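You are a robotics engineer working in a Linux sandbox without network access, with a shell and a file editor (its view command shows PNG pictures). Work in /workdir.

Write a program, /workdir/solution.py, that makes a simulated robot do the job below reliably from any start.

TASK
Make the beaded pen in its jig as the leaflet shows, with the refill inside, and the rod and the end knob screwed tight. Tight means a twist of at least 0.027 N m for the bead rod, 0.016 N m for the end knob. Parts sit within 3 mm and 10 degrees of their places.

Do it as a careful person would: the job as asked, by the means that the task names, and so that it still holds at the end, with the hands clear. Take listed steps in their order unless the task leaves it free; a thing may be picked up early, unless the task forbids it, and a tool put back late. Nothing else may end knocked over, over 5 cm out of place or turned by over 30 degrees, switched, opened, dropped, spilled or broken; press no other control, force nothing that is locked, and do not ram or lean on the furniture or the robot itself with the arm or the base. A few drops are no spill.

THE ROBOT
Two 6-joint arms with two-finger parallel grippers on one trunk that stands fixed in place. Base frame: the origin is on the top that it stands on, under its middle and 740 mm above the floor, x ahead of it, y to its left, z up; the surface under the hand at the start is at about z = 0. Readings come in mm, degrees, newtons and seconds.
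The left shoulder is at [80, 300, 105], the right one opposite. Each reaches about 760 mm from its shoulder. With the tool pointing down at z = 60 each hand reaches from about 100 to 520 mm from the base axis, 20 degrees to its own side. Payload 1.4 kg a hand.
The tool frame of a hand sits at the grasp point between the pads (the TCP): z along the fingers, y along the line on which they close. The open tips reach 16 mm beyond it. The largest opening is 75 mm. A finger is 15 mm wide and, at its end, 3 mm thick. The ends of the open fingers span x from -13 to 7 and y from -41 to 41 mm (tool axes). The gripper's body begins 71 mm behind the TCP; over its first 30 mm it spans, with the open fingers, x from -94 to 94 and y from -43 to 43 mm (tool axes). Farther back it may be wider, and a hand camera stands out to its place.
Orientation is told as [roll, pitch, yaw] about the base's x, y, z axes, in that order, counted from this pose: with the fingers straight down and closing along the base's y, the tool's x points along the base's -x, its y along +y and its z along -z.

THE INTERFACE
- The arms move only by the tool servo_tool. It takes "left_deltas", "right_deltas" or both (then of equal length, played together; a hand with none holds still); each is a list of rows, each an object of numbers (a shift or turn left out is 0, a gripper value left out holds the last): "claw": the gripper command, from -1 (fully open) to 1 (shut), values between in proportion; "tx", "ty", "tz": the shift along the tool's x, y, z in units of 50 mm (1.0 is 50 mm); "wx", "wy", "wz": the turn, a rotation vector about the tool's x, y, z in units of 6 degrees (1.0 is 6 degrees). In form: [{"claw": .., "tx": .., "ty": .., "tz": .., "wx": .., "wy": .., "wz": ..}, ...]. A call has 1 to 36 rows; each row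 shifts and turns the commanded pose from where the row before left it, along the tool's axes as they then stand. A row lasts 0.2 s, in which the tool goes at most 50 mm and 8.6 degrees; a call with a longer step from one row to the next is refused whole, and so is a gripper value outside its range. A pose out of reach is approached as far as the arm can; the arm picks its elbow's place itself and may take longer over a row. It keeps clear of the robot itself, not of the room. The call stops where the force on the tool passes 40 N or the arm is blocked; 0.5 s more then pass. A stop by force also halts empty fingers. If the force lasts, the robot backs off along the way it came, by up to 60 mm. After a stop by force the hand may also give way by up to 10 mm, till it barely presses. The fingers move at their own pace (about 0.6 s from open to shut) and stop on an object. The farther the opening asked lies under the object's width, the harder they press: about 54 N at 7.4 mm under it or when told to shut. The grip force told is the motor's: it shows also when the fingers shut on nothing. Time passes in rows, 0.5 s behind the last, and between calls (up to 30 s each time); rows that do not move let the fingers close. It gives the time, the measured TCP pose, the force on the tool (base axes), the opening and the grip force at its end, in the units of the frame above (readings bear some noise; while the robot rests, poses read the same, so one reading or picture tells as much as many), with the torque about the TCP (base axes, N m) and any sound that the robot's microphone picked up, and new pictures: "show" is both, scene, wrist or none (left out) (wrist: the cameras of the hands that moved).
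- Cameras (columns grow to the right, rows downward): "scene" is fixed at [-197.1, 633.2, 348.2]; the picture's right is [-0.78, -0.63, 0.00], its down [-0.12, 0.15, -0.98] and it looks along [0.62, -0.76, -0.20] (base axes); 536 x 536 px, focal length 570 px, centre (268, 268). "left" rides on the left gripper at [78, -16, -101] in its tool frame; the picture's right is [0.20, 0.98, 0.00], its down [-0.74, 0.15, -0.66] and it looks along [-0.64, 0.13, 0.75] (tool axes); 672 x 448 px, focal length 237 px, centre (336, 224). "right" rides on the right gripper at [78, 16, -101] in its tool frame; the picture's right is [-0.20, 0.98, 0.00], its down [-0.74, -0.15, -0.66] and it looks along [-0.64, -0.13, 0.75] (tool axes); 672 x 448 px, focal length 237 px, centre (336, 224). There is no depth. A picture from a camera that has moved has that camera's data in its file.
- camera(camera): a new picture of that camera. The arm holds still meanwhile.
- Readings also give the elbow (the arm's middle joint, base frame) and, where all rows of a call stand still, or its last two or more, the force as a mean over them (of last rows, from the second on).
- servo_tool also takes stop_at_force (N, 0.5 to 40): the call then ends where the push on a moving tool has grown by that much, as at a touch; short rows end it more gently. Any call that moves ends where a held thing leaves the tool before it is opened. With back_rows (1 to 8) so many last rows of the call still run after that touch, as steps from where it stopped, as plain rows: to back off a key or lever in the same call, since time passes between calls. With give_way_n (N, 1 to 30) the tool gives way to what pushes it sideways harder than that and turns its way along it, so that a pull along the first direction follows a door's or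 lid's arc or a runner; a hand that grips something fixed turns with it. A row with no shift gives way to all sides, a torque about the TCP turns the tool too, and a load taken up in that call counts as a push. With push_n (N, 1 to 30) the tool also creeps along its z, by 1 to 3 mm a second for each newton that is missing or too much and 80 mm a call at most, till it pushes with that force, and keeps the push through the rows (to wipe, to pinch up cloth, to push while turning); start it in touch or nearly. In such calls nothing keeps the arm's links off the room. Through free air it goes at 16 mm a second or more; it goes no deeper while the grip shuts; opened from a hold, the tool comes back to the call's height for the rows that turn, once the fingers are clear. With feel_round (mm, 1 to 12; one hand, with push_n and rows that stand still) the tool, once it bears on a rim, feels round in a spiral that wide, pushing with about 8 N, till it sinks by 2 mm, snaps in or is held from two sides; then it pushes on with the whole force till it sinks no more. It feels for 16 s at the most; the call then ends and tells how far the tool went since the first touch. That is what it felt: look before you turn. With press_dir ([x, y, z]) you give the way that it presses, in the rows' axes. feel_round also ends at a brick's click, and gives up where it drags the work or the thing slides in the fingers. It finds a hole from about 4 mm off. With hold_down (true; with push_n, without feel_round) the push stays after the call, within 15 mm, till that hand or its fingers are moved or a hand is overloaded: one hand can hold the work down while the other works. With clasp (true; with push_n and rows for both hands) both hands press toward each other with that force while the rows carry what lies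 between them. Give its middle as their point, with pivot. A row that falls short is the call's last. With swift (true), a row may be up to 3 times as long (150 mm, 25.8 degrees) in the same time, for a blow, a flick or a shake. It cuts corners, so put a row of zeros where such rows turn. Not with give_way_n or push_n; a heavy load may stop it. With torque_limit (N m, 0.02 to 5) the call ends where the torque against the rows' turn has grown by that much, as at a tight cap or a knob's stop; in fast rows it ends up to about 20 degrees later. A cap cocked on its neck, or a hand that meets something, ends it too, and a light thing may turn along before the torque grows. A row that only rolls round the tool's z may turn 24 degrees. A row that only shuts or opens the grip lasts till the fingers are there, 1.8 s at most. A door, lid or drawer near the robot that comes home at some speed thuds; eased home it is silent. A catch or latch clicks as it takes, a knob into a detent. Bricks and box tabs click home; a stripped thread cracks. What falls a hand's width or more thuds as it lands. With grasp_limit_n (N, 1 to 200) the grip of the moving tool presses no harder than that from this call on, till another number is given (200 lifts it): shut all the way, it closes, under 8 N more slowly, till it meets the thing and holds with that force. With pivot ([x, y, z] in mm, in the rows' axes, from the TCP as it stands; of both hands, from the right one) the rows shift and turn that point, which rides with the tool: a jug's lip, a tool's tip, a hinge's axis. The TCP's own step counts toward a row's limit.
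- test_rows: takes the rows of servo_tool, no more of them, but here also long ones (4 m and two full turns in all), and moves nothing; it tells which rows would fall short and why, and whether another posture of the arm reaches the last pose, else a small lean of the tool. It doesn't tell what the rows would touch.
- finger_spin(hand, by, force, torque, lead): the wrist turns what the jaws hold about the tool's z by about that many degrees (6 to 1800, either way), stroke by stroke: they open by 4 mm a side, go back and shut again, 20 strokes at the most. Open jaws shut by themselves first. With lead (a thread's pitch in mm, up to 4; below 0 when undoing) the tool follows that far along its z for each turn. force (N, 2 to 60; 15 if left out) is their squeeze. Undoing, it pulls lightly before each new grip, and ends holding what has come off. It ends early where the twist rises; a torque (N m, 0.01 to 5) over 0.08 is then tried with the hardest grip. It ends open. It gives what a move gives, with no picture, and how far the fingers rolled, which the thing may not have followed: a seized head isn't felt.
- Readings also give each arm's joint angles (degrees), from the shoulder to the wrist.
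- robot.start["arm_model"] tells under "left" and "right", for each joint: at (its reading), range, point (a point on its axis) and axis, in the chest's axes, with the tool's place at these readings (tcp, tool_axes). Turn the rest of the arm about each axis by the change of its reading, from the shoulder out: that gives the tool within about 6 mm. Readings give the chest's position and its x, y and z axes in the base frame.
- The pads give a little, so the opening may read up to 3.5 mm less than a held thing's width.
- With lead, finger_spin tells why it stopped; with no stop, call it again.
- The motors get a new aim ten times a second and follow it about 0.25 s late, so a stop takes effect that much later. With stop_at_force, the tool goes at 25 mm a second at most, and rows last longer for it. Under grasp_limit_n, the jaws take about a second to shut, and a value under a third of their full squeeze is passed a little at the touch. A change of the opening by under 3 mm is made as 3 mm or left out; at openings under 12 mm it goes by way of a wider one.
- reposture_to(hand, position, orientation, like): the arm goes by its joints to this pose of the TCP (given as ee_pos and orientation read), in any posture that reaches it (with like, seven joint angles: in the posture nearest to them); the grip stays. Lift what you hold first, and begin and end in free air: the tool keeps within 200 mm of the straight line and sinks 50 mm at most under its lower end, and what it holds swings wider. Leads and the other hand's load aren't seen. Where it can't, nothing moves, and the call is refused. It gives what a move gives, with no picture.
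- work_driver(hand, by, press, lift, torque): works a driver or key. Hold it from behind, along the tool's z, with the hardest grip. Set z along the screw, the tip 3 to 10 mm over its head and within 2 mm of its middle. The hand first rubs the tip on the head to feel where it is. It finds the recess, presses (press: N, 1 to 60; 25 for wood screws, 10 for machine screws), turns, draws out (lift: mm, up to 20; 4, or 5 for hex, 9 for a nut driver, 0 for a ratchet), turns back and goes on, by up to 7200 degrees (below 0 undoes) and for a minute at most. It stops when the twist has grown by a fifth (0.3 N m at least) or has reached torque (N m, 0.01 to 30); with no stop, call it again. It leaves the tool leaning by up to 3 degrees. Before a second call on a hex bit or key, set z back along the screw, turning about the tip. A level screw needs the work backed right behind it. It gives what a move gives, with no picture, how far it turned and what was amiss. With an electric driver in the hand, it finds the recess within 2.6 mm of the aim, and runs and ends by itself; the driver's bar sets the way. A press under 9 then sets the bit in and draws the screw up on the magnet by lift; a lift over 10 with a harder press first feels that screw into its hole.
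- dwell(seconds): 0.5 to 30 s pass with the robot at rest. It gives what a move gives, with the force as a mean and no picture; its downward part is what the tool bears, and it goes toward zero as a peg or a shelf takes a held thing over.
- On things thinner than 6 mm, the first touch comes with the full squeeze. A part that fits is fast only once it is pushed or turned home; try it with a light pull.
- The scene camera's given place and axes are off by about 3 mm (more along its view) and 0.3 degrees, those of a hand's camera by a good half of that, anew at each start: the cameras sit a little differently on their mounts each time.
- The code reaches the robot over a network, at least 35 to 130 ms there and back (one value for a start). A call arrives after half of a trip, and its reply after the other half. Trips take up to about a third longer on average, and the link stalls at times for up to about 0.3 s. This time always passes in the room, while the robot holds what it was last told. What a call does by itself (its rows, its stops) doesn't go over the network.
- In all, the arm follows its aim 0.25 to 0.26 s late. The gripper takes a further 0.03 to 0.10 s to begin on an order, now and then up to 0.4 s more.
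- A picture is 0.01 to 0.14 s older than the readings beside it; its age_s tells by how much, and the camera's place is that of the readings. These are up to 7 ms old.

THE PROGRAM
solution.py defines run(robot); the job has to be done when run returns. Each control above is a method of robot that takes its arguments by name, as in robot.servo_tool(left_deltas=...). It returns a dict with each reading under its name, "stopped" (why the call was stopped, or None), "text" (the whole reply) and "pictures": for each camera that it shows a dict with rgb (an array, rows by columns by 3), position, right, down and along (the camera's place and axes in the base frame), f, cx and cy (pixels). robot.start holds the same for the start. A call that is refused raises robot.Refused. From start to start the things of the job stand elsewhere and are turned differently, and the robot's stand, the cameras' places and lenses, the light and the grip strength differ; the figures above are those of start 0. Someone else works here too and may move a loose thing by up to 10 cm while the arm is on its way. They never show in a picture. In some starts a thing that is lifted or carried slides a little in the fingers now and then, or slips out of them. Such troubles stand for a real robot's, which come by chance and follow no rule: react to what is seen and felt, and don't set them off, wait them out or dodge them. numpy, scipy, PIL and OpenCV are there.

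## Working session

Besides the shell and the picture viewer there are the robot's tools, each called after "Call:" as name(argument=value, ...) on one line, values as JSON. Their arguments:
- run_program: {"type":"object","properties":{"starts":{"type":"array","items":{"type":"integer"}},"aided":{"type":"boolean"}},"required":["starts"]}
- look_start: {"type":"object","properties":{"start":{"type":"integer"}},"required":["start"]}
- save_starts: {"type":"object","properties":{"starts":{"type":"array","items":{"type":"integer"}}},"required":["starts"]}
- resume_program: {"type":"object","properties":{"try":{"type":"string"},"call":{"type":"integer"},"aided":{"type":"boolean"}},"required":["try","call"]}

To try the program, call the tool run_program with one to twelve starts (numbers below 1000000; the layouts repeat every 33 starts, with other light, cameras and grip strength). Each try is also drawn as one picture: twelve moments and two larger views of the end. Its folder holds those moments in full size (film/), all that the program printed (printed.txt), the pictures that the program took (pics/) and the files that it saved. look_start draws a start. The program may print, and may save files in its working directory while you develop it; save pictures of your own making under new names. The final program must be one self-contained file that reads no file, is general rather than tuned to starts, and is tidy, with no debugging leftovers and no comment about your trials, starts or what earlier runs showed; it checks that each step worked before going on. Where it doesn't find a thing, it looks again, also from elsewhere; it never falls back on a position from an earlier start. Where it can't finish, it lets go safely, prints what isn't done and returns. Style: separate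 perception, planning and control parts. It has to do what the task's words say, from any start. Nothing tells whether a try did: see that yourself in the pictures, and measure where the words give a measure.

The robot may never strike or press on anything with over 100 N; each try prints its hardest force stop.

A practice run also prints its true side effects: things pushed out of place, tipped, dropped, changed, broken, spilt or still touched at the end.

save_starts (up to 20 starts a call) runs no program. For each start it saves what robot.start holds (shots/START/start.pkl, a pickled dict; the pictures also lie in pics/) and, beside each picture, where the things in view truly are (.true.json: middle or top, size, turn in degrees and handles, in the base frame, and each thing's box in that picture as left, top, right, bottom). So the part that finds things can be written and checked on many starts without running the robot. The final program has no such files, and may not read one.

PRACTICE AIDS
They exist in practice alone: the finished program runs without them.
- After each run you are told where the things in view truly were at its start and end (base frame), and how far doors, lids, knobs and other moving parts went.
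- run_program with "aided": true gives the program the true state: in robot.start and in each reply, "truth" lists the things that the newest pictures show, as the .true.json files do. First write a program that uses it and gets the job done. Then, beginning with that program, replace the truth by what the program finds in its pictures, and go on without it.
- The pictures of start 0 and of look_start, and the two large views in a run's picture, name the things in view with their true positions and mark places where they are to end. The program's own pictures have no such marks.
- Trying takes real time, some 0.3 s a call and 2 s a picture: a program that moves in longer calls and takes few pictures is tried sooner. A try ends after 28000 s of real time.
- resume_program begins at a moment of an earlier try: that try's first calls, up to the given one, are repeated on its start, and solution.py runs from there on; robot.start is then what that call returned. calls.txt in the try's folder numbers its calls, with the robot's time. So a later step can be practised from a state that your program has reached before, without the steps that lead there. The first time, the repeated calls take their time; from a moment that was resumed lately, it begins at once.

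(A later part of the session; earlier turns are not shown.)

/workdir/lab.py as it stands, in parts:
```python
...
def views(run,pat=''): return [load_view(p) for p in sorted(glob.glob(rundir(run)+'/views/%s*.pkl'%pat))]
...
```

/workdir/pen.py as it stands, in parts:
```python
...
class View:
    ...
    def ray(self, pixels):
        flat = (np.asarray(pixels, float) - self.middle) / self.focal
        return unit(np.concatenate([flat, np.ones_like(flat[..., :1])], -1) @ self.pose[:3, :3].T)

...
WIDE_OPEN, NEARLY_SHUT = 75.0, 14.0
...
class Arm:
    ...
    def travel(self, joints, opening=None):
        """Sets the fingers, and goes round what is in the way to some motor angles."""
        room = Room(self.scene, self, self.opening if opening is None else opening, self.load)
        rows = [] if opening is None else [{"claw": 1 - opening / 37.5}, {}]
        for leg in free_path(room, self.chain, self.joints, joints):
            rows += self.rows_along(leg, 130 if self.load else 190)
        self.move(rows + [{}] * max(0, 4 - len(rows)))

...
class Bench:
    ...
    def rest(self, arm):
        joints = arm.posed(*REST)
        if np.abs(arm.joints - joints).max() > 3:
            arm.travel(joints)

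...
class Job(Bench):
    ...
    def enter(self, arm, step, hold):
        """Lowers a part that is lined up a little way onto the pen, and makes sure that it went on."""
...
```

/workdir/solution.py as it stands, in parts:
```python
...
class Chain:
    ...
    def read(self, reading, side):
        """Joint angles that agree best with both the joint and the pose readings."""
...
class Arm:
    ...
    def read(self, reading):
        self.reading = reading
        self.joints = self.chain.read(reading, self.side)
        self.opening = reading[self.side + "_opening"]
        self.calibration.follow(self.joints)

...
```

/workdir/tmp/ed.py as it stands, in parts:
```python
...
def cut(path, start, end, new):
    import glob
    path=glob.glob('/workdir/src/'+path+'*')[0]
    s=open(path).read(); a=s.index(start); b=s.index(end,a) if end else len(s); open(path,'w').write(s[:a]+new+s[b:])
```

View /workdir/runs/039_start177/film.png

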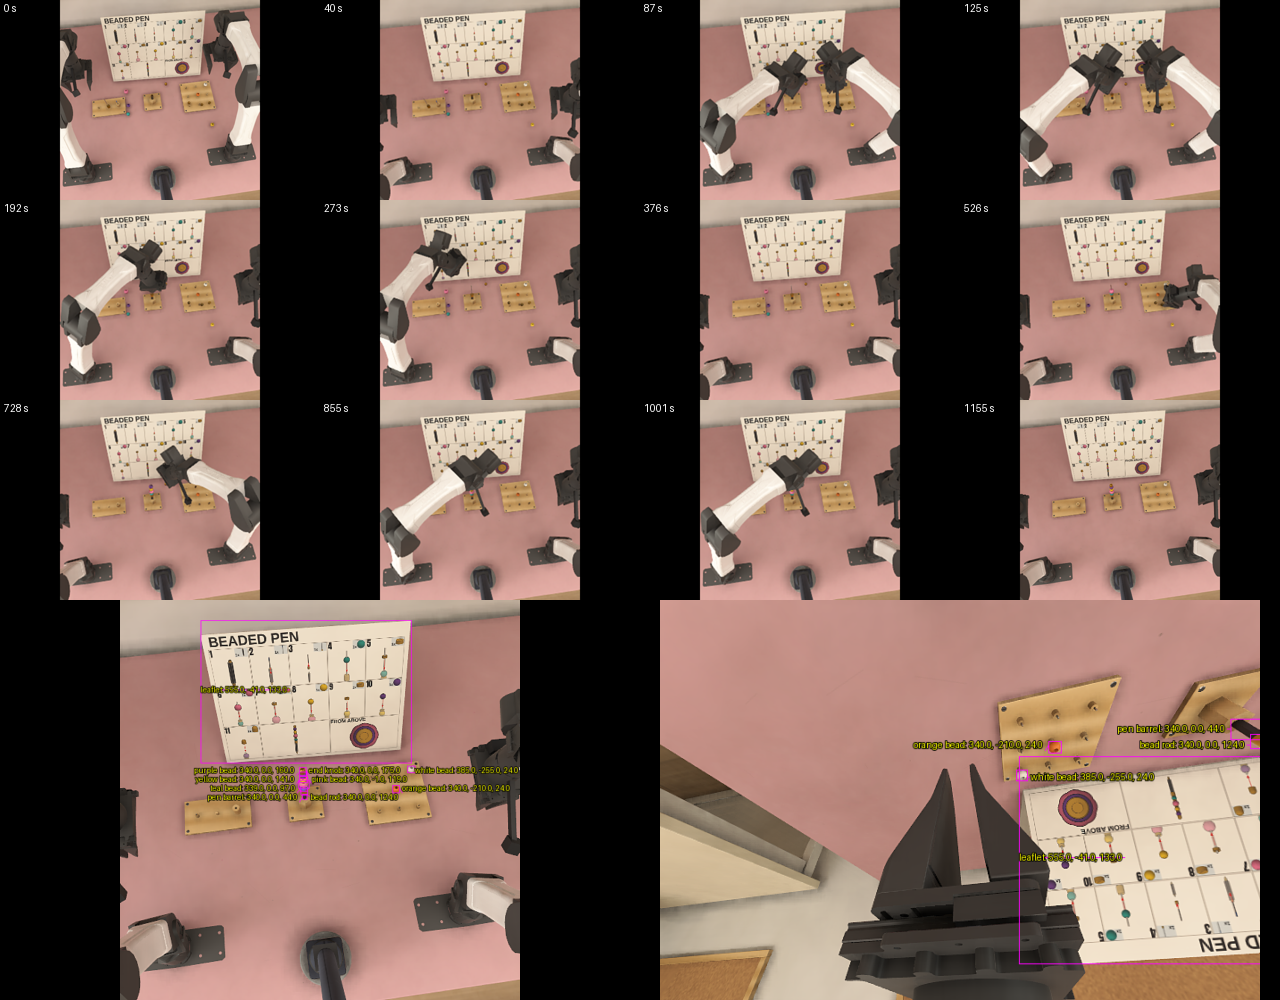

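```bash
cd /workdir && python3 - <<'E'
import ast,re,collections
src=open('solution.py').read()
t=ast.parse(src)
names=collections.Counter()
for n in ast.walk(t):
    if isinstance(n,ast.Name) and isinstance(n.ctx,ast.Load): names[n.id]+=1
    if isinstance(n,ast.Attribute) and isinstance(n.ctx,ast.Load): names[n.attr]+=1
for n in ast.walk(t):
    if isinstance(n,(ast.FunctionDef,ast.ClassDef)) and names[n.name]==0 and not n.name.startswith('__'): print('unused def',n.name,n.lineno)
for n in t.body:
    if isinstance(n,ast.Assign):
        for x in ast.walk(n):
            if isinstance(x,ast.Name) and isinstance(x.ctx,ast.Store) and names[x.id]==0: print('unused const',x.id,n.lineno)
    if isinstance(n,(ast.Import,ast.ImportFrom)):
        for a in n.names:
            k=(a.asname or a.name).split('.')[0]
            if names[k]==0: print('unused import',k)
for n in ast.walk(t):
    if isinstance(n,ast.Attribute) and isinstance(n.ctx,ast.Store) and names[n.attr]==0: print('unused attr',n.attr,n.lineno)
E
grep -n "#" solution.py | cut -c1-160 | head -100; echo; grep -n "print(" solution.py; sed -n 1,30p solution.py
```

```text
unused def turned_about 106
unused def on_level 505
unused const _ 538
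22:# ======================================================================================
23:# Geometry
24:# ======================================================================================
151:# ======================================================================================
152:# What the station, the parts and the hands are like
153:# ======================================================================================
156:BOARDS = [(0, 200, 40, 75), (0, 0, 40, 40), (0, -210, 72, 72)]  # middle and half sizes
164:FAR = 40.0  # gaps wider than this are not told apart
225:        self.askew = 0.41 if self.is_ball else 0.0  # the sine of the angle by which a grip may be off square
297:BARREL_PIVOT = np.array([0.0, 0.0, 26.0])  # the barrel sits loosely in its jig and rocks about this point
348:FINGER_PIECES = [  # corners of one finger, with y counted outwards from its pad
450:# ======================================================================================
451:# Perception: pictures and the calibration of the arms
452:# ======================================================================================
534:COLOURS = {  # redness and yellowness, counted from those of the table
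809:# ======================================================================================
810:# Perception: the parts
811:# ======================================================================================
813:EDGE_STEP = 0.5  # pixels between the samples across an outline
814:PLAIN = 0.3  # the least support for an outline that is really there
949:    size = (np.minimum(misses, 0.35 * misses) ** 2).sum(1)  # bright spots are mostly glints
1135:# ======================================================================================
1136:# Planning: clearance and paths
1137:# ======================================================================================
1298:# ======================================================================================
1299:# Planning: grasps, holds and viewpoints
1300:# ======================================================================================
1302:GRIP_SPOT = np.array([1.5, 0.0, 11.0])  # the place between the pads at which parts are held
1303:TIP_ROUNDING = 0.6  # the fingers' corners are round, so they stop short of the model's by this much
1305:HOVER = 50.0  # how far back a hand stands before it closes in on a part
1306:ENTRY_GAP = 4.0  # how far above the pen a part is lined up
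1366:    strain += 0.15 * np.maximum(56 - joints[:, 2], 0).reshape(strain.shape)  # a nearly straight elbow moves jerkily
1657:    score *= np.clip(rays[:, 2] / 0.4, 0, 1) ** 0.5  # from above, the plain table is the background
1693:# ======================================================================================
1694:# Control: the arms
1695:# ======================================================================================
1699:    FINE_JOINTS = np.array([0.02, 1, 0.05, 1, 0.1, 6])  # how readily each joint is used for small corrections
1709:        self.aim = self.joints  # the motor angles that the present command is believed to stand for
1889:# ======================================================================================
1890:# Control: the job
1891:# ======================================================================================
1893:REST = ((220, 330, 180), 0, 10)  # poses in the base frame, as for the left arm: place, azimuth and lean
1899:ENTRY_DEPTH = 6.0  # how far a part goes on before it is checked
2002:        if self.spot(shape, self.looks_round(), *self.bounds()):  # first for a stick, which may stand in the way
2025:        self.last_seen = None  # where the part of the present step was last
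2026:        self.lifted = False  # whether that part has been lifted and not put down again
2027:        self.misses = 0  # how often that part has failed to go on as it is held
2028:        self.heights = []  # how high that part has stood on its thread
2030:    # ---- taking and putting down
2149:    # ---- putting a part on the pen
2252:    # ---- screwing
2301:    # ---- the whole

2325:                print("Trying again, as %s." % trouble)
2367:            print("Stopped, as %s." % reason)
2369:    print("Not done: %s." % ", ".join(left) if left else "The pen is complete.")
"""Assembles the beaded pen in its jig: refill, bead rod, seven beads and the end knob.

Lengths are in mm and angles in degrees. The world frame is that of the work station:
its origin lies on the table under the middle of the jig and its axes run along the boards.

Perception  registers each picture to the boards' screws, which calibrates the arms, and
            measures parts by their outlines.
Planning    chooses grasps, viewpoints and paths that keep clear of everything known.
Control     moves the hands and carries out and checks the steps of the leaflet.
"""
import copy
from contextlib import suppress
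from dataclasses import dataclass, field, replace
from itertools import chain

import cv2
import numpy as np
from scipy.ndimage import maximum_filter1d
from scipy.spatial import ConvexHull
from scipy.spatial.transform import Rotation

# ======================================================================================
# Geometry
# ======================================================================================

UP = np.array([0.0, 0.0, 1.0])
FINGERS_DOWN = np.diag([-1.0, 1.0, -1.0])


class Trouble(Exception):
```

```bash
cd /workdir && for d in runs/039_*; do echo "== $d"; cat $d/printed.txt | cut -c1-200; done; tail -60 solution.py
```

```text
== runs/039_start165
Trying again, as the purple bead is not where it was.
The pen is complete.
== runs/039_start167
Trying again, as the fingers did not shut on the teal bead.
The pen is complete.
== runs/039_start170
Trying again, as the spacer bead looks different from close by.
The pen is complete.
== runs/039_start172
Trying again, as the teal bead is not where it was.
The pen is complete.
== runs/039_start174
The pen is complete.
== runs/039_start177
Trying again, as the spacer bead is not where it was.
Trying again, as a place is out of the right arm's reach.
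The pen is complete.
== runs/039_start180
Trying again, as the spacer bead is not where it was.
The pen is complete.
== runs/039_start184
The pen is complete.
== runs/039_start185
The pen is complete.
== runs/039_start189
The pen is complete.
== runs/039_start190
Trying again, as the purple bead looks different from close by.
The pen is complete.
== runs/039_start197
Trying again, as the yellow bead is not where it was.
The pen is complete.
                foot = arm.load.moved(arm.tool).at(arm.load.shape.foot)
                clear = self.scene.pen.balls()[:, 2].max() + 12 if np.linalg.norm(foot[:2]) < 20 else 45
                if foot[2] < clear:
                    arm.slide(shifted(arm.tool, (clear - foot[2]) * UP), 30)
            elif Room(self.scene, arm, arm.opening, alone=True).gap(arm.joints)[0] < 8:
                arm.fingers(max(arm.opening, 8) + 4)
                arm.withdraw()

    def persist(self, step):
        for attempt in range(TRIES):
            try:
                if attempt:
                    self.recover()
                return self.put_on(step)
            except Trouble as trouble:
                print("Trying again, as %s." % trouble)
        raise Failure("the %s does not go on" % step.shape.name)

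    def put_on(self, step):
        """Takes up a step from wherever the attempt before has left it."""
        holder = next((arm for arm in self.arms if arm.load), None)
        self.misses += 1
        if holder and self.misses >= 3:
            self.examine(self.put_down(holder))
        if holder or not self.lifted or not self.is_on(step):
            self.bring(step)
            if not self.is_on(step):
                raise Trouble("the %s does not show on the pen" % step.shape.name)
        if step.thread:
            self.screw(step)

    def carry_out(self):
        self.survey()
        for step in leaflet_steps():
            self.last_seen, self.lifted, self.heights = None, False, []
            self.persist(step)
            self.done.append(step)
        self.straighten(self.done[-1])

    def clear_away(self):
        """Puts down what is still held, and takes both hands away."""
        if self.scene.base is None:
            return
        self.recover()
        for arm in self.arms:
            if arm.load:
                self.put_down(arm)
        for arm in self.arms:
            self.rest(arm)


def run(robot):
    job = Job(robot)
    for action in (job.carry_out, job.clear_away):
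        try:
            action()
        except (Trouble, Failure) as reason:
            print("Stopped, as %s." % reason)
    left = [step.shape.name for step in leaflet_steps()[len(job.done):]]
    print("Not done: %s." % ", ".join(left) if left else "The pen is complete.")
```

```bash
cd /workdir && grep -n "turned_about\|on_level" solution.py src/*.py; sed -n 100,114p solution.py; echo ...; sed -n 498,514p solution.py; echo ...; sed -n 532,545p solution.py; cat tmp/ed.py; cat build.py; ls runs | sed 's/.*_start//' | sort -n | uniq | tr '\n' ' '; df -h /workdir | tail -1; free -g | head -2
```

```text
solution.py:106:def turned_about(pose, point, vectors):
solution.py:505:    def on_level(self, pixel, height):
src/10_base.py:106:def turned_about(pose, point, vectors):
src/30_view.py:56:    def on_level(self, pixel, height):
    """The smallest rotations that take directions to others."""
    normal = np.cross(start, goal)
    sine = np.linalg.norm(normal, axis=-1, keepdims=True) + 1e-12
    return turn(normal / sine * np.degrees(np.arctan2(sine, (start * goal).sum(-1, keepdims=True))))


def turned_about(pose, point, vectors):
    """Poses that result from turning a pose about a point."""
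    rotations = turn(vectors)
    return frame(rotations, point - rotations @ point) @ pose


def tool_pose(point, azimuth, lean, spot=(0, 0, 0)):
    """The pose that puts a spot of the tool at a point, with the fingers leaning towards an azimuth."""
    rotation = turn([0, 0, azimuth]) @ turn([0, -lean, 0]) @ FINGERS_DOWN
...
    def depth(self, points):
        return to_local(self.pose, points)[..., 2]

    def ray(self, pixels):
        flat = (np.asarray(pixels, float) - self.middle) / self.focal
        return unit(np.concatenate([flat, np.ones_like(flat[..., :1])], -1) @ self.pose[:3, :3].T)

    def on_level(self, pixel, height):
        ray = self.ray(pixel)
        return self.eye + ray * (height - self.eye[2]) / min(ray[2], -1e-3)

    def sample(self, pixels, image=None, method=cv2.INTER_CUBIC):
        pixels = np.clip(pixels, -10, 2000).astype(np.float32)
        grid = pixels.reshape(-1, pixels.shape[-2], 2)
        values = cv2.remap(self.rgb if image is None else image, grid, None, method, borderMode=cv2.BORDER_REPLICATE)
        return values.reshape(pixels.shape[:-1] + values.shape[2:])

...


COLOURS = {  # redness and yellowness, counted from those of the table
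    "table": [(0, 0)], "wood": [(-0.06, 0.36)], "grey": [(-0.24, 0.03)], "teal": [(-1.0, 0.03)],
    "gold": [(-0.06, 1.07), (0.0, 0.8), (0.25, 1.05), (0.35, 0.75)], "purple": [(0.12, -0.6)],
    "pink": [(0.3, -0.23)], "blue": [(-0.6, -0.6)]}
COLOUR_NAMES = np.array([name for name, shades in COLOURS.items() for _ in shades])
COLOUR_SHADES = np.array([shade for shades in COLOURS.values() for shade in shades], np.float32)


def chroma(rgb):
    """Redness and yellowness, as logarithms that do not depend on brightness."""
    return -np.diff(np.log(np.maximum(rgb, 0) + 8), axis=-1)

def sub(path, old, new, count=1):
    path='/workdir/src/'+path if not path.startswith('/') else path
    import glob
    path=glob.glob(path+'*')[0]
    s=open(path).read(); assert s.count(old)>=1,(path,old); open(path,'w').write(s.replace(old,new,count))
def cut(path, start, end, new):
    import glob
    path=glob.glob('/workdir/src/'+path+'*')[0]
    s=open(path).read(); a=s.index(start); b=s.index(end,a) if end else len(s); open(path,'w').write(s[:a]+new+s[b:])
import glob
open('/workdir/pen.py','w').write(''.join(open(f).read() for f in sorted(glob.glob('/workdir/src/*.py'))).rstrip()+'\n')
0 1 2 3 4 5 6 7 9 10 11 12 13 14 15 17 18 20 21 24 25 27 28 34 35 38 40 41 43 44 46 47 49 50 51 52 54 55 56 59 60 61 62 63 64 165 167 170 172 174 177 180 184 185 189 190 197 /dev/vda        252G   17G   65G  21% /
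               total        used        free      shared  buff/cache   available
Mem:               3           0           3           0           0           3
```

```bash
cd /workdir && python3 - <<'E'
import sys; sys.path.insert(0,'tmp')
from ed import *
cut('10_base','def turned_about','def tool_pose','')
cut('30_view','    def on_level','    def sample','')
E
python3 build.py && diff pen.py solution.py; cp pen.py solution.py && python3 -c "import solution; print('ok')"; python3 - <<'E'
import ast,collections
t=ast.parse(open('/workdir/solution.py').read())
names=collections.Counter()
for n in ast.walk(t):
    if isinstance(n,ast.Name) and isinstance(n.ctx,ast.Load): names[n.id]+=1
    if isinstance(n,ast.Attribute) and isinstance(n.ctx,ast.Load): names[n.attr]+=1
for n in ast.walk(t):
    if isinstance(n,(ast.FunctionDef,ast.ClassDef)) and names[n.name]==0 and not n.name.startswith('__'): print('unused def',n.name,n.lineno)
used=[0,1,2,3,4,5,6,7,9,10,11,12,13,14,15,17,18,20,21,24,25,27,28,34,35,38,40,41,43,44,46,47,49,50,51,52,54,55,56,59,60,61,62,63,64]
un=[165,167,170,172,174,177,180,184,185,189,190,197]
print('unaided layouts',sorted(u%33 for u in un))
print('left',[k for k in range(33) if k not in {u%33 for u in un}])
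E
```

```text
105a106,111
> def turned_about(pose, point, vectors):
>     """Poses that result from turning a pose about a point."""
>     rotations = turn(vectors)
>     return frame(rotations, point - rotations @ point) @ pose
> 
> 
497a504,507
> 
>     def on_level(self, pixel, height):
>         ray = self.ray(pixel)
>         return self.eye + ray * (height - self.eye[2]) / min(ray[2], -1e-3)
ok
unused def ray 495
unaided layouts [0, 2, 5, 7, 9, 12, 15, 19, 20, 24, 25, 32]
left [1, 3, 4, 6, 8, 10, 11, 13, 14, 16, 17, 18, 21, 22, 23, 26, 27, 28, 29, 30, 31]
```

```bash
cd /workdir && grep -n "\.ray\b" solution.py; python3 - <<'E'
import sys; sys.path.insert(0,'tmp')
from ed import *
cut('30_view','    def ray(','    def sample','')
E
python3 build.py && diff pen.py tmp/pen_v1.py; cp pen.py solution.py && python3 -c "import solution; print('ok')"; python3 - <<'E'
import ast,collections
t=ast.parse(open('/workdir/solution.py').read())
names=collections.Counter()
for n in ast.walk(t):
    if isinstance(n,ast.Name) and isinstance(n.ctx,ast.Load): names[n.id]+=1
    if isinstance(n,ast.Attribute) and isinstance(n.ctx,ast.Load): names[n.attr]+=1
for n in ast.walk(t):
    if isinstance(n,(ast.FunctionDef,ast.ClassDef)) and names[n.name]==0 and not n.name.startswith('__'): print('unused def',n.name,n.lineno)
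    if isinstance(n,ast.Attribute) and isinstance(n.ctx,ast.Store) and names[n.attr]==0: print('unused attr',n.attr,n.lineno)
    if isinstance(n,ast.FunctionDef):
        loads={x.id for x in ast.walk(n) if isinstance(x,ast.Name) and isinstance(x.ctx,ast.Load)}
        for x in ast.walk(n):
            if isinstance(x,ast.Name) and isinstance(x.ctx,ast.Store) and x.id not in loads and x.id!='_': print('unused local',n.name,x.id,x.lineno)
        for a in n.args.args:
            if a.arg not in loads and a.arg not in('self','cls'): print('unused arg',n.name,a.arg,n.lineno)
E
```

```text
105a106,111
> def turned_about(pose, point, vectors):
>     """Poses that result from turning a pose about a point."""
>     rotations = turn(vectors)
>     return frame(rotations, point - rotations @ point) @ pose
> 
> 
493a500,507
> 
>     def ray(self, pixels):
>         flat = (np.asarray(pixels, float) - self.middle) / self.focal
>         return unit(np.concatenate([flat, np.ones_like(flat[..., :1])], -1) @ self.pose[:3, :3].T)
> 
>     def on_level(self, pixel, height):
>         ray = self.ray(pixel)
>         return self.eye + ray * (height - self.eye[2]) / min(ray[2], -1e-3)
ok
unused local looks_at score 1954
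unused arg enter hold 2189
```

```bash
cd /workdir && sed -n 1940,1968p solution.py; echo ...; sed -n 2135,2240p solution.py; grep -n "getattr\|\.enter(" solution.py
```

```text
    def note(self, parts):
        """Takes newly measured parts into the scene, in place of what was known there."""
        self.scene.parts = [old for old in self.scene.parts
                            if all(np.linalg.norm(old.place - new.place) > 9 for new in parts)] + parts

    def known(self, shape):
        return [part for part in self.scene.parts if part.shape is shape]

    def looks_at(self, place, count):
        """Close views of a place on the table from several sides."""
        views = []
        for _ in range(count):
            plans = [(plan_look(self.scene, arm, place, [view.eye for view in views]), arm) for arm in self.arms]
            (score, joints), arm = max(plans, key=lambda plan: plan[0][0])
            if joints is not None:
                self.rest(arm.other)
                arm.travel(joints, NEARLY_SHUT)
                views.append(arm.look())
        return views

    def looks_round(self):
        """Views of the whole table."""
        views = []
        for arm in self.arms:
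            self.rest(arm.other)
            for joints in (plan_overview(self.scene, arm, *pose) for pose in SURVEY):
                if joints is not None:
                    arm.travel(joints, NEARLY_SHUT)
...
    # ---- putting a part on the pen

    def on_pen(self, height):
        return (height - BARREL_PIVOT[2]) * self.pen_axis * [1, 1, 0] + height * UP

    def sight_pen(self, views):
        """Measures how the pen leans in its jig; tells whether it showed."""
        for chosen, doubt in ((views, 1.5), (views[1:], 0.4), (views[:1], 0.4)):
            pen = measure(chosen, replace(self.scene.pen, axis=self.pen_axis), [0.8, 0.8, 0.5], doubt)
            if pen:
                self.pen_axis = unit(pen.at(pen.shape.points[:, 2].max()) - BARREL_PIVOT)
                return True
        return False

    def sight(self, arm):
        """Measures the load and the pen with both cameras; tells whether the pen showed."""
        views = [arm.look(), arm.other.look()]
        between, tilt = [view.between_fingers(arm.tool) for view in views], 0 if arm.load.shape.is_ball else 2.5
        for chosen, doubt in ((between, 1.5), (between, 4), (between[:1], 0.8)):
            load = measure(chosen, arm.load.moved(arm.tool), doubt, tilt)
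            if load:
                break
        else:
            raise Trouble("the %s does not show in the fingers" % arm.load.shape.name)
        arm.load, self.last_seen = load.moved(np.linalg.inv(arm.tool)), load.place * [1, 1, 0]
        return self.sight_pen([view.behind(view.screens + load.bodies()) for view in views])

    def line_up(self, arm, step):
        """Brings the load's foot just above the top of the pen; tells how it is held there."""
        seat, foot = pen_seat(step), step.shape.foot
        hold = plan_hold(self.scene, arm, arm.load, seat)
        if hold is None:
            raise Trouble("the %s cannot go on the pen as it is held" % step.shape.name)
        self.rest(arm.other)
        arm.travel(arm.solve(presenting(arm.load, self.on_pen(step.top + 12 - foot), hold.azimuth))[0][0])
        watch = plan_watch(self.scene, arm.other, arm, seat.end - seat.entry + hold.short * UP)
        if watch is None:
            raise Trouble("the other hand finds no place to watch from")
        arm.other.travel(watch, NEARLY_SHUT)
        for attempt in range(6):
            if not self.sight(arm):
                raise Trouble("the top of the pen does not show")
            spot = arm.load.at(foot)
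            lowered = arm.calibration.tools(arm.dipped(ENTRY_GAP))[0]
            drift = (to_world(lowered, spot) - to_world(arm.calibration.tools(arm.aim)[0], spot)) * [1, 1, 0]
            goal = presenting(arm.load, self.on_pen(step.top) + (ENTRY_GAP - foot) * UP - drift, hold.azimuth)
            miss = to_world(goal, spot) - to_world(arm.tool, spot)
            if np.linalg.norm(miss / [0.7, 0.7, 1.5]) < 1 + 0.2 * attempt:
                return hold
            if (np.abs(pose_error(goal, arm.tool)) > [6, 6, 4, 5, 5, 8]).any():
                arm.slide(goal)
            arm.settle(to_world(goal, spot), spot, [0.5, 0.5, 1.2])
        raise Trouble("the %s does not come into line with the pen" % step.shape.name)

    def enter(self, arm, step, hold):
        """Lowers a part that is lined up a little way onto the pen, and makes sure that it went on."""
        lined_up, depth = arm.tool, min(ENTRY_DEPTH, step.top - step.loose_height - step.shape.foot + 1.5)
        for dip in (ENTRY_GAP + depth, 2.0, 2.0):
            arm.send(arm.rows_along(arm.dipped(dip), 15))
            with suppress(Trouble):
                self.sight(arm)
            foot = arm.load.moved(arm.tool).at(step.shape.foot)
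            if np.linalg.norm(foot - self.on_pen(foot[2])) > 2.5 or not arm.grips(step.shape):
                break
            if foot[2] < step.top - depth / 3:
                return
        arm.slide(shifted(lined_up, 5 * UP), 20)
        raise Trouble("the %s did not go on" % step.shape.name)

    def bring(self, step):
        """Takes the part of a step to the pen and lets it go there."""
        arm = self.fetch(step)
        hold = self.line_up(arm, step)
        self.enter(arm, step, hold)
        arm.reach_for(presenting(arm.load, pen_seat(step).end + (hold.short - bool(step.thread)) * UP, hold.azimuth))
        self.scene.pen, self.pen_axis = pen_with(self.done + [step]), UP
        arm.let_go()

    def height_on_pen(self, step, views):
        """The height at which some views show the part of a step on the pen, or None."""
        guess = Part(step.shape, step.loose_height * UP)
        piece = PLUG_END if step.shape is REFILL else step.shape.pieces[0]
        seen = measure(views, guess, [1.5, 1.5, 1.5], 0, [piece])
        return seen and seen.place[2]

    def side_look(self, arm, step):
        """A nearly level view of the place of a step on the pen."""
        self.rest(arm.other)
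        joints = plan_side_look(self.scene, arm, (step.loose_height + step.shape.pieces[0].points[:, 2].max()) * UP)
        if joints is not None:
            arm.travel(joints, NEARLY_SHUT)
        return arm.look()

    def is_on(self, step):
        """Whether the part of a step sits on the pen, if only loosely."""
        self.scene.pen = pen_with(self.done + [step])
        for arm in [None] + sorted(self.arms, key=lambda arm: np.linalg.norm(arm.tool[:2, 3])):
            views = [self.side_look(arm, step)] if arm else [arm.look() for arm in self.arms]
            height = self.height_on_pen(step, views)
            if height and step.height - 2 < height < step.loose_height + 2:
                return True
        return False

    # ---- screwing

    def stroke(self, arm, step, arc, force):
2208:        self.enter(arm, step, hold)
```

```bash
cd /workdir && python3 - <<'E'
import sys,glob; sys.path.insert(0,'tmp')
for f in glob.glob('/workdir/src/*.py'):
    s=open(f).read(); n=s
    n=n.replace("def enter(self, arm, step, hold):","def enter(self, arm, step):").replace("self.enter(arm, step, hold)","self.enter(arm, step)")
    n=n.replace("            (score, joints), arm = max(plans, key=lambda plan: plan[0][0])\n            if joints is not None:\n                self.rest(arm.other)\n                arm.travel(joints, NEARLY_SHUT)\n                views.append","            (_, joints), arm = max(plans, key=lambda plan: plan[0][0])\n            if joints is not None:\n                self.rest(arm.other)\n                arm.travel(joints, NEARLY_SHUT)\n                views.append")
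    if n!=s: open(f,'w').write(n); print('edited',f)
E
python3 build.py && diff pen.py tmp/pen_v1.py; cp pen.py solution.py && cp pen.py tmp/pen_v2.py && python3 -c "import solution; print('ok')"
```

```text
edited /workdir/src/70_job.py
105a106,111
> def turned_about(pose, point, vectors):
>     """Poses that result from turning a pose about a point."""
>     rotations = turn(vectors)
>     return frame(rotations, point - rotations @ point) @ pose
> 
> 
494a501,508
>     def ray(self, pixels):
>         flat = (np.asarray(pixels, float) - self.middle) / self.focal
>         return unit(np.concatenate([flat, np.ones_like(flat[..., :1])], -1) @ self.pose[:3, :3].T)
> 
>     def on_level(self, pixel, height):
>         ray = self.ray(pixel)
>         return self.eye + ray * (height - self.eye[2]) / min(ray[2], -1e-3)
> 
1954c1968
<             (_, joints), arm = max(plans, key=lambda plan: plan[0][0])
---
>             (score, joints), arm = max(plans, key=lambda plan: plan[0][0])
2189c2203
<     def enter(self, arm, step):
---
>     def enter(self, arm, step, hold):
2208c2222
<         self.enter(arm, step)
---
>         self.enter(arm, step, hold)
ok
```

Call:
run_program(starts=[232,234,235,237,239,241,242,244,245,247,248,249])

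```text
start 232: the program ran to its end; ended at 1204 s after 674 calls; force stops 0; side effects: none; picture: runs/040_start232/film.png
truly, at the start (base frame, mm): ink refill middle [289.0, 105.0, 39.0], turned -90.0 degrees; teal bead middle [164.0, -331.0, 7.0], turned 73.0 degrees; spacer bead middle [286.0, -228.0, 11.0], turned -99.0 degrees; pink bead middle [429.0, -180.0, 10.0], turned 73.0 degrees; spacer bead middle [299.0, -296.0, 11.0], turned -109.0 degrees; yellow bead middle [163.0, -85.0, 7.0], turned -5.0 degrees; spacer bead middle [254.0, -256.0, 11.0], turned -76.0 degrees; purple bead middle [270.0, 23.0, 7.0], turned -97.0 degrees; bead rod middle [290.0, 150.0, 58.0], turned -90.0 degrees; end knob middle [434.0, -23.0, 7.0], turned 162.0 degrees; white bead middle [335.0, -305.0, 24.0], turned -90.0 degrees; orange bead middle [290.0, -260.0, 24.0], turned -90.0 degrees; leaflet middle [584.0, -154.0, 133.0], turned -93.0 degrees; pen barrel middle [290.0, -50.0, 44.0], turned -90.0 degrees
truly, at the end (base frame, mm): teal bead middle [290.0, -50.0, 97.0], turned 53.0 degrees; spacer bead middle [290.0, -50.0, 151.0], turned -66.0 degrees; pink bead middle [290.0, -50.0, 119.0], turned -131.0 degrees; spacer bead middle [290.0, -50.0, 107.0], turned -111.0 degrees; yellow bead middle [290.0, -50.0, 141.0], turned -57.0 degrees; spacer bead middle [290.0, -50.0, 131.0], turned -42.0 degrees; purple bead middle [290.0, -50.0, 160.0], turned -104.0 degrees; bead rod middle [290.0, -50.0, 124.0], turned -115.0 degrees; end knob middle [290.0, -50.0, 175.0], turned 168.0 degrees; orange bead middle [290.0, -260.0, 24.0], turned -90.0 degrees; white bead middle [335.0, -305.0, 24.0], turned -90.0 degrees; pen barrel middle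 [290.0, -50.0, 44.0], turned -97.0 degrees; leaflet middle [584.0, -154.0, 133.0], turned -93.0 degrees
Trying again, as the right arm was stopped on its way.
Trying again, as the right arm was stopped on its way.
The pen is complete.

start 234: the program ran to its end; ended at 1073 s after 581 calls; force stops 0; side effects: none; picture: runs/040_start234/film.png
truly, at the start (base frame, mm): ink refill middle [289.0, 155.0, 39.0], turned -90.0 degrees; teal bead middle [387.0, -246.0, 7.0], turned 90.0 degrees; spacer bead middle [261.0, -169.0, 11.0], turned -97.0 degrees; pink bead middle [188.0, 22.0, 10.0], turned 12.0 degrees; yellow bead middle [375.0, -306.0, 7.0], turned -126.0 degrees; purple bead middle [176.0, -130.0, 7.0], turned 48.0 degrees; bead rod middle [290.0, 200.0, 58.0], turned -90.0 degrees; end knob middle [358.0, 138.0, 7.0], turned -141.0 degrees; white bead middle [335.0, -255.0, 24.0], turned -90.0 degrees; orange bead middle [290.0, -210.0, 24.0], turned -90.0 degrees; leaflet middle [551.0, 105.0, 133.0], turned -102.0 degrees; pen barrel middle [290.0, 0.0, 44.0], turned -90.0 degrees
truly, at the end (base frame, mm): teal bead middle [290.0, 0.0, 97.0], turned 131.0 degrees; spacer bead middle [290.0, 0.0, 131.0], turned -19.0 degrees; pink bead middle [290.0, 0.0, 119.0], turned 22.0 degrees; spacer bead middle [290.0, 0.0, 107.0], turned -109.0 degrees; yellow bead middle [290.0, 0.0, 141.0], turned -77.0 degrees; spacer bead middle [290.0, 0.0, 151.0], turned -21.0 degrees; purple bead middle [290.0, 0.0, 160.0], turned 70.0 degrees; bead rod middle [290.0, 0.0, 124.0], turned -126.0 degrees; end knob middle [290.0, 0.0, 175.0], turned -171.0 degrees; white bead middle [335.0, -255.0, 24.0], turned -90.0 degrees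; orange bead middle [290.0, -210.0, 24.0], turned -90.0 degrees; leaflet middle [551.0, 105.0, 133.0], turned -102.0 degrees
The pen is complete.

start 235: the program ran to its end; ended at 1061 s after 574 calls; force stops 0; side effects: none; picture: runs/040_start235/film.png
truly, at the start (base frame, mm): ink refill middle [339.0, 305.0, 39.0], turned -90.0 degrees; teal bead middle [427.0, 86.0, 7.0], turned 169.0 degrees; spacer bead middle [329.0, -12.0, 11.0], turned -81.0 degrees; pink bead middle [438.0, 240.0, 10.0], turned -143.0 degrees; yellow bead middle [228.0, -17.0, 7.0], turned 170.0 degrees; spacer bead middle [302.0, -42.0, 11.0], turned -65.0 degrees; purple bead middle [250.0, 102.0, 7.0], turned 94.0 degrees; bead rod middle [340.0, 350.0, 58.0], turned -90.0 degrees; end knob middle [404.0, 166.0, 7.0], turned -38.0 degrees; pen barrel middle [340.0, 150.0, 44.0], turned -90.0 degrees; white bead middle [385.0, -105.0, 24.0], turned -90.0 degrees; leaflet middle [572.0, 36.0, 133.0], turned -89.0 degrees
truly, at the end (base frame, mm): teal bead middle [340.0, 150.0, 97.0], turned 130.0 degrees; spacer bead middle [340.0, 150.0, 151.0], turned -21.0 degrees; pink bead middle [340.0, 150.0, 119.0], turned -175.0 degrees; spacer bead middle [340.0, 150.0, 131.0], turned -84.0 degrees; yellow bead middle [340.0, 150.0, 141.0], turned -165.0 degrees; spacer bead middle [340.0, 150.0, 107.0], turned -9.0 degrees; purple bead middle [340.0, 150.0, 160.0], turned 95.0 degrees; bead rod middle [340.0, 150.0, 124.0], turned -136.0 degrees; end knob middle [340.0, 150.0, 175.0], turned 8.0 degrees; pen barrel middle [340.0, 150.0, 44.0], turned -96.0 degrees; white bead middle [385.0, -105.0, 24.0], turned -90.0 degrees; orange bead middle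 [340.0, -60.0, 24.0], turned -90.0 degrees
The pen is complete.

start 237: the program ran to its end; ended at 1065 s after 597 calls; force stops 0; side effects: none; picture: runs/040_start237/film.png
truly, at the start (base frame, mm): ink refill middle [339.0, 205.0, 39.0], turned -90.0 degrees; teal bead middle [380.0, -5.0, 7.0], turned 129.0 degrees; spacer bead middle [312.0, -124.0, 11.0], turned -66.0 degrees; pink bead middle [247.0, 25.0, 10.0], turned -83.0 degrees; spacer bead middle [305.0, -202.0, 11.0], turned -89.0 degrees; yellow bead middle [291.0, -288.0, 7.0], turned -33.0 degrees; spacer bead middle [304.0, -156.0, 14.0], turned -75.0 degrees; purple bead middle [212.0, 117.0, 7.0], turned 84.0 degrees; bead rod middle [340.0, 250.0, 58.0], turned -90.0 degrees; end knob middle [410.0, 345.0, 7.0], turned 118.0 degrees; white bead middle [385.0, -205.0, 24.0], turned -90.0 degrees; orange bead middle [340.0, -160.0, 24.0], turned -90.0 degrees; pen barrel middle [340.0, 50.0, 44.0], turned -90.0 degrees; leaflet middle [593.0, 7.0, 133.0], turned -74.0 degrees
truly, at the end (base frame, mm): teal bead middle [340.0, 50.0, 97.0], turned 48.0 degrees; spacer bead middle [340.0, 50.0, 107.0], turned 18.0 degrees; pink bead middle [340.0, 50.0, 119.0], turned -82.0 degrees; spacer bead middle [340.0, 50.0, 131.0], turned -68.0 degrees; yellow bead middle [340.0, 50.0, 141.0], turned 40.0 degrees; spacer bead middle [340.0, 50.0, 151.0], turned -70.0 degrees; purple bead middle [340.0, 50.0, 160.0], turned 87.0 degrees; bead rod middle [340.0, 50.0, 124.0], turned -126.0 degrees; end knob middle [340.0, 50.0, 175.0], turned 64.0 degrees; white bead middle [385.0, -205.0, 24.0], turned -90.0 degrees; orange bead middle [340.0, -160.0, 24.0],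 turned -90.0 degrees; pen barrel middle [340.0, 50.0, 44.0], turned -97.0 degrees
The pen is complete.

start 239: the program ran to its end; ended at 1068 s after 603 calls; force stops 0; side effects: none; picture: runs/040_start239/film.png
truly, at the start (base frame, mm): ink refill middle [339.0, 205.0, 39.0], turned -90.0 degrees; teal bead middle [483.0, -60.0, 7.0], turned 4.0 degrees; spacer bead middle [351.0, -119.0, 11.0], turned -88.0 degrees; pink bead middle [271.0, 19.0, 10.0], turned -48.0 degrees; spacer bead middle [315.0, -192.0, 11.0], turned -82.0 degrees; yellow bead middle [434.0, 199.0, 7.0], turned 6.0 degrees; spacer bead middle [303.0, -148.0, 11.0], turned -105.0 degrees; purple bead middle [466.0, -213.0, 7.0], turned 49.0 degrees; bead rod middle [340.0, 250.0, 58.0], turned -90.0 degrees; end knob middle [372.0, -37.0, 7.0], turned 19.0 degrees; white bead middle [385.0, -205.0, 24.0], turned -90.0 degrees; orange bead middle [340.0, -160.0, 24.0], turned -90.0 degrees; pen barrel middle [340.0, 50.0, 44.0], turned -90.0 degrees; leaflet middle [645.0, 12.0, 133.0], turned -81.0 degrees
truly, at the end (base frame, mm): teal bead middle [340.0, 50.0, 97.0], turned 18.0 degrees; spacer bead middle [340.0, 50.0, 151.0], turned -19.0 degrees; pink bead middle [340.0, 50.0, 119.0], turned -38.0 degrees; spacer bead middle [340.0, 50.0, 107.0], turned -65.0 degrees; yellow bead middle [340.0, 50.0, 141.0], turned -20.0 degrees; spacer bead middle [340.0, 50.0, 131.0], turned -115.0 degrees; purple bead middle [340.0, 50.0, 160.0], turned 86.0 degrees; bead rod middle [340.0, 50.0, 124.0], turned -129.0 degrees; end knob middle [340.0, 50.0, 175.0], turned 23.0 degrees; white bead middle [385.0, -205.0, 24.0], turned -90.0 degrees; orange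 bead middle [340.0, -160.0, 24.0], turned -90.0 degrees; pen barrel middle [340.0, 50.0, 44.0], turned -97.0 degrees
The pen is complete.

start 241: the program ran to its end; ended at 1081 s after 600 calls; force stops 0; side effects: none; picture: runs/040_start241/film.png
truly, at the start (base frame, mm): ink refill middle [339.0, 155.0, 39.0], turned -90.0 degrees; teal bead middle [235.0, -247.0, 7.0], turned -171.0 degrees; spacer bead middle [321.0, -180.0, 11.0], turned -90.0 degrees; pink bead middle [389.0, 121.0, 10.0], turned -110.0 degrees; spacer bead middle [299.0, -243.0, 11.0], turned -102.0 degrees; yellow bead middle [422.0, -158.0, 7.0], turned 54.0 degrees; spacer bead middle [353.0, -170.0, 11.0], turned -78.0 degrees; purple bead middle [443.0, -67.0, 7.0], turned -76.0 degrees; bead rod middle [340.0, 200.0, 58.0], turned -90.0 degrees; white bead middle [385.0, -255.0, 24.0], turned -90.0 degrees; orange bead middle [340.0, -210.0, 24.0], turned -90.0 degrees; pen barrel middle [340.0, 0.0, 44.0], turned -90.0 degrees; leaflet middle [592.0, -17.0, 133.0], turned -89.0 degrees
truly, at the end (base frame, mm): teal bead middle [340.0, 0.0, 97.0], turned -177.0 degrees; spacer bead middle [340.0, 0.0, 107.0], turned -68.0 degrees; pink bead middle [340.0, 0.0, 119.0], turned -132.0 degrees; spacer bead middle [340.0, 0.0, 151.0], turned -101.0 degrees; yellow bead middle [340.0, 0.0, 141.0], turned 85.0 degrees; spacer bead middle [340.0, 0.0, 131.0], turned -30.0 degrees; purple bead middle [340.0, 0.0, 160.0], turned -66.0 degrees; bead rod middle [340.0, 0.0, 124.0], turned -124.0 degrees; end knob middle [340.0, 0.0, 175.0], turned -122.0 degrees; orange bead middle [340.0, -210.0, 24.0], turned -90.0 degrees; white bead middle [385.0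, -255.0, 24.0], turned -90.0 degrees; pen barrel middle [340.0, 0.0, 44.0], turned -96.0 degrees
Trying again, as the spacer bead is not where it was.
The pen is complete.

start 242: the program ran to its end; ended at 1132 s after 628 calls; force stops 0; side effects: none; picture: runs/040_start242/film.png
truly, at the start (base frame, mm): ink refill middle [339.0, 105.0, 39.0], turned -90.0 degrees; teal bead middle [270.0, -173.0, 7.0], turned -163.0 degrees; spacer bead middle [307.0, -227.0, 11.0], turned -88.0 degrees; pink bead middle [347.0, -396.0, 10.0], turned -81.0 degrees; spacer bead middle [328.0, -305.0, 11.0], turned -70.0 degrees; yellow bead middle [408.0, 114.0, 7.0], turned 137.0 degrees; spacer bead middle [294.0, -294.0, 11.0], turned -82.0 degrees; purple bead middle [216.0, -279.0, 7.0], turned -8.0 degrees; bead rod middle [340.0, 150.0, 58.0], turned -90.0 degrees; end knob middle [480.0, -17.0, 7.0], turned 118.0 degrees; white bead middle [385.0, -305.0, 24.0], turned -90.0 degrees; orange bead middle [340.0, -260.0, 24.0], turned -90.0 degrees; pen barrel middle [340.0, -50.0, 44.0], turned -90.0 degrees; leaflet middle [636.0, 43.0, 133.0], turned -92.0 degrees
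truly, at the end (base frame, mm): teal bead middle [340.0, -50.0, 97.0], turned 153.0 degrees; spacer bead middle [340.0, -50.0, 107.0], turned -36.0 degrees; pink bead middle [340.0, -50.0, 119.0], turned -28.0 degrees; spacer bead middle [340.0, -50.0, 131.0], turned -35.0 degrees; yellow bead middle [340.0, -50.0, 141.0], turned 112.0 degrees; spacer bead middle [340.0, -50.0, 151.0], turned -134.0 degrees; purple bead middle [340.0, -50.0, 160.0], turned 61.0 degrees; bead rod middle [340.0, -50.0, 124.0], turned -123.0 degrees; end knob middle [340.0, -50.0, 175.0], turned 105.0 degrees; orange bead middle [340.0, -260.0, 24.0], turned -90.0 degrees; white bead middle [385.0, -305.0, 24.0], turned -90.0 degrees; pen barrel middle [340.0, -50.0, 44.0], turned -97.0 degrees
Trying again, as the fingers did not shut on the yellow bead.
Trying again, as the spacer bead looks different from close by.
The pen is complete.

start 244: the program ran to its end; ended at 1091 s after 600 calls; force stops 0; side effects: none; picture: runs/040_start244/film.png
truly, at the start (base frame, mm): teal bead middle [207.0, -265.0, 7.0], turned -39.0 degrees; spacer bead middle [328.0, -139.0, 11.0], turned -104.0 degrees; pink bead middle [384.0, 2.0, 10.0], turned 26.0 degrees; spacer bead middle [265.0, -194.0, 11.0], turned -86.0 degrees; yellow bead middle [203.0, -111.0, 7.0], turned -8.0 degrees; spacer bead middle [261.0, -127.0, 11.0], turned -97.0 degrees; purple bead middle [341.0, -60.0, 7.0], turned 31.0 degrees; bead rod middle [290.0, 250.0, 58.0], turned -90.0 degrees; end knob middle [279.0, 144.0, 7.0], turned -32.0 degrees; white bead middle [335.0, -205.0, 24.0], turned -90.0 degrees; orange bead middle [290.0, -160.0, 24.0], turned -90.0 degrees; pen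 barrel middle [290.0, 50.0, 44.0], turned -90.0 degrees; leaflet middle [581.0, 13.0, 133.0], turned -74.0 degrees
truly, at the end (base frame, mm): teal bead middle [290.0, 50.0, 97.0], turned 44.0 degrees; spacer bead middle [290.0, 50.0, 151.0], turned -127.0 degrees; pink bead middle [290.0, 50.0, 119.0], turned 33.0 degrees; spacer bead middle [290.0, 50.0, 107.0], turned -94.0 degrees; yellow bead middle [290.0, 50.0, 141.0], turned 54.0 degrees; spacer bead middle [290.0, 50.0, 131.0], turned -36.0 degrees; purple bead middle [290.0, 50.0, 160.0], turned 42.0 degrees; bead rod middle [290.0, 50.0, 124.0], turned -132.0 degrees; end knob middle [290.0, 50.0, 175.0], turned -51.0 degrees; white bead middle [335.0, -205.0, 24.0], turned -90.0 degrees; orange bead middle [290.0, -160.0, 24.0], turned -90.0 degrees
Trying again, as the spacer bead looks different from close by.
The pen is complete.

start 245: the program ran to its end; ended at 1169 s after 653 calls; force stops 0; side effects: none; picture: runs/040_start245/film.png
truly, at the start (base frame, mm): ink refill middle [339.0, 155.0, 39.0], turned -90.0 degrees; teal bead middle [396.0, -290.0, 7.0], turned 140.0 degrees; spacer bead middle [295.0, -165.0, 20.0], turned -90.0 degrees; pink bead middle [285.0, 26.0, 10.0], turned -9.0 degrees; spacer bead middle [311.0, -247.0, 11.0], turned -108.0 degrees; yellow bead middle [277.0, 131.0, 7.0], turned -126.0 degrees; spacer bead middle [375.0, -212.0, 14.0], turned -88.0 degrees; purple bead middle [251.0, -272.0, 7.0], turned -137.0 degrees; bead rod middle [340.0, 200.0, 58.0], turned -90.0 degrees; end knob middle [448.0, 190.0, 7.0], turned -50.0 degrees; white bead middle [385.0, -255.0, 24.0], turned -90.0 degrees; orange bead middle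 [340.0, -210.0, 24.0], turned -90.0 degrees; pen barrel middle [340.0, 0.0, 44.0], turned -90.0 degrees; leaflet middle [620.0, 28.0, 133.0], turned -105.0 degrees
truly, at the end (base frame, mm): teal bead middle [340.0, 0.0, 97.0], turned -93.0 degrees; spacer bead middle [340.0, 0.0, 131.0], turned -75.0 degrees; pink bead middle [340.0, 0.0, 119.0], turned -57.0 degrees; spacer bead middle [340.0, 0.0, 107.0], turned -69.0 degrees; yellow bead middle [340.0, 0.0, 141.0], turned -140.0 degrees; spacer bead middle [340.0, 0.0, 151.0], turned -74.0 degrees; purple bead middle [340.0, 0.0, 160.0], turned -72.0 degrees; bead rod middle [340.0, 0.0, 124.0], turned -125.0 degrees; end knob middle [340.0, 0.0, 175.0], turned -91.0 degrees; orange bead middle [340.0, -210.0, 24.0], turned -90.0 degrees; white bead middle [385.0, -255.0, 24.0], turned -90.0 degrees; pen barrel middle [340.0, 0.0, 44.0], turned -97.0 degrees
Trying again, as the spacer bead looks different from close by.
Trying again, as a place is out of the right arm's reach.
Trying again, as the spacer bead did not go on.
Trying again, as the spacer bead did not go on.
The pen is complete.

start 247: the program ran to its end; ended at 1109 s after 597 calls; force stops 0; side effects: none; picture: runs/040_start247/film.png
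truly, at the start (base frame, mm): ink refill middle [289.0, 205.0, 39.0], turned -90.0 degrees; teal bead middle [396.0, -84.0, 7.0], turned -57.0 degrees; spacer bead middle [331.0, -146.0, 11.0], turned -97.0 degrees; pink bead middle [381.0, -196.0, 10.0], turned -30.0 degrees; spacer bead middle [256.0, -204.0, 11.0], turned -91.0 degrees; spacer bead middle [250.0, -169.0, 11.0], turned -98.0 degrees; purple bead middle [361.0, 47.0, 7.0], turned -89.0 degrees; bead rod middle [290.0, 250.0, 58.0], turned -90.0 degrees; white bead middle [335.0, -205.0, 24.0], turned -90.0 degrees; orange bead middle [290.0, -160.0, 24.0], turned -90.0 degrees; leaflet middle [594.0, 40.0, 133.0], turned -91.0 degrees
truly, at the end (base frame, mm): teal bead middle [290.0, 50.0, 97.0], turned -36.0 degrees; spacer bead middle [290.0, 50.0, 107.0], turned -132.0 degrees; pink bead middle [290.0, 50.0, 119.0], turned 3.0 degrees; spacer bead middle [290.0, 50.0, 151.0], turned -41.0 degrees; yellow bead middle [290.0, 50.0, 141.0], turned 170.0 degrees; spacer bead middle [290.0, 50.0, 131.0], turned -175.0 degrees; purple bead middle [290.0, 50.0, 160.0], turned -64.0 degrees; bead rod middle [290.0, 50.0, 124.0], turned -134.0 degrees; end knob middle [290.0, 50.0, 175.0], turned 26.0 degrees; white bead middle [335.0, -205.0, 24.0], turned -90.0 degrees; orange bead middle [290.0, -160.0, 24.0], turned -90.0 degrees; pen barrel middle [290.0, 50.0, 44.0], turned -97.0 degrees
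The pen is complete.

start 248: the program ran to its end; ended at 1104 s after 576 calls; force stops 0; side effects: none; picture: runs/040_start248/film.png
truly, at the start (base frame, mm): ink refill middle [339.0, 155.0, 39.0], turned -90.0 degrees; teal bead middle [233.0, -333.0, 7.0], turned 138.0 degrees; spacer bead middle [355.0, -169.0, 11.0], turned -102.0 degrees; pink bead middle [456.0, -37.0, 10.0], turned -126.0 degrees; spacer bead middle [313.0, -169.0, 11.0], turned -62.0 degrees; yellow bead middle [353.0, -32.0, 15.0], turned -169.0 degrees; spacer bead middle [324.0, -258.0, 11.0], turned -91.0 degrees; purple bead middle [307.0, 100.0, 7.0], turned -18.0 degrees; bead rod middle [340.0, 200.0, 58.0], turned -90.0 degrees; end knob middle [219.0, 116.0, 7.0], turned -133.0 degrees; white bead middle [385.0, -255.0, 24.0], turned -90.0 degrees; orange bead middle [340.0, -210.0, 24.0], turned -90.0 degrees; pen barrel middle [340.0, 0.0, 44.0], turned -90.0 degrees; leaflet middle [635.0, 54.0, 133.0], turned -101.0 degrees
truly, at the end (base frame, mm): teal bead middle [339.0, 0.0, 97.0], turned 140.0 degrees; spacer bead middle [340.0, 0.0, 151.0], turned -67.0 degrees; pink bead middle [340.0, 0.0, 119.0], turned -120.0 degrees; spacer bead middle [340.0, 0.0, 107.0], turned -51.0 degrees; yellow bead middle [340.0, 0.0, 141.0], turned 114.0 degrees; spacer bead middle [340.0, 0.0, 131.0], turned -77.0 degrees; purple bead middle [340.0, 0.0, 160.0], turned -24.0 degrees; bead rod middle [340.0, 0.0, 124.0], turned -125.0 degrees; end knob middle [340.0, 0.0, 175.0], turned -139.0 degrees; orange bead middle [340.0, -210.0, 24.0], turned -90.0 degrees; white bead middle [385.0, -255.0, 24.0], turned -90.0 degrees; pen barrel middle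 [340.0, 0.0, 44.0], turned -96.0 degrees
The pen is complete.

start 249: the program ran to its end; ended at 546 s after 256 calls; force stops 0; side effects: none; picture: runs/040_start249/film.png
truly, at the start (base frame, mm): ink refill middle [339.0, 155.0, 39.0], turned -90.0 degrees; teal bead middle [205.0, 56.0, 7.0], turned -84.0 degrees; pink bead middle [433.0, -96.0, 10.0], turned -146.0 degrees; spacer bead middle [319.0, -246.0, 11.0], turned -87.0 degrees; yellow bead middle [308.0, -75.0, 7.0], turned -172.0 degrees; spacer bead middle [305.0, -203.0, 11.0], turned -95.0 degrees; purple bead middle [270.0, 3.0, 7.0], turned 45.0 degrees; bead rod middle [340.0, 200.0, 58.0], turned -90.0 degrees; end knob middle [419.0, 58.0, 7.0], turned -63.0 degrees; white bead middle [385.0, -255.0, 24.0], turned -90.0 degrees; orange bead middle [340.0, -210.0, 24.0], turned -90.0 degrees; pen barrel middle [340.0, 0.0, 44.0], turned -90.0 degrees; leaflet middle [620.0, 25.0, 133.0], turned -103.0 degrees
truly, at the end (base frame, mm): teal bead middle [205.0, 56.0, 7.0], turned -84.0 degrees; spacer bead middle [313.0, -169.0, 11.0], turned -76.0 degrees; pink bead middle [433.0, -96.0, 10.0], turned -146.0 degrees; spacer bead middle [319.0, -246.0, 11.0], turned -87.0 degrees; yellow bead middle [308.0, -75.0, 7.0], turned -172.0 degrees; spacer bead middle [305.0, -203.0, 11.0], turned -95.0 degrees; purple bead middle [270.0, 3.0, 7.0], turned 45.0 degrees; bead rod middle [340.0, 0.0, 124.0], turned -125.0 degrees; end knob middle [419.0, 58.0, 7.0], turned -63.0 degrees; orange bead middle [340.0, -210.0, 24.0], turned -90.0 degrees; white bead middle [385.0, -255.0, 24.0], turned -90.0 degrees; pen barrel middle [340.0, 0.0, 44.0], turned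 -97.0 degrees
Trying again, as the bead rod does not show on the pen.
Trying again, as the bead rod does not show on the pen.
Stopped, as the bead rod does not go down on its thread.
Not done: bead rod, teal bead, spacer bead, pink bead, spacer bead, yellow bead, spacer bead, purple bead, end knob.
```

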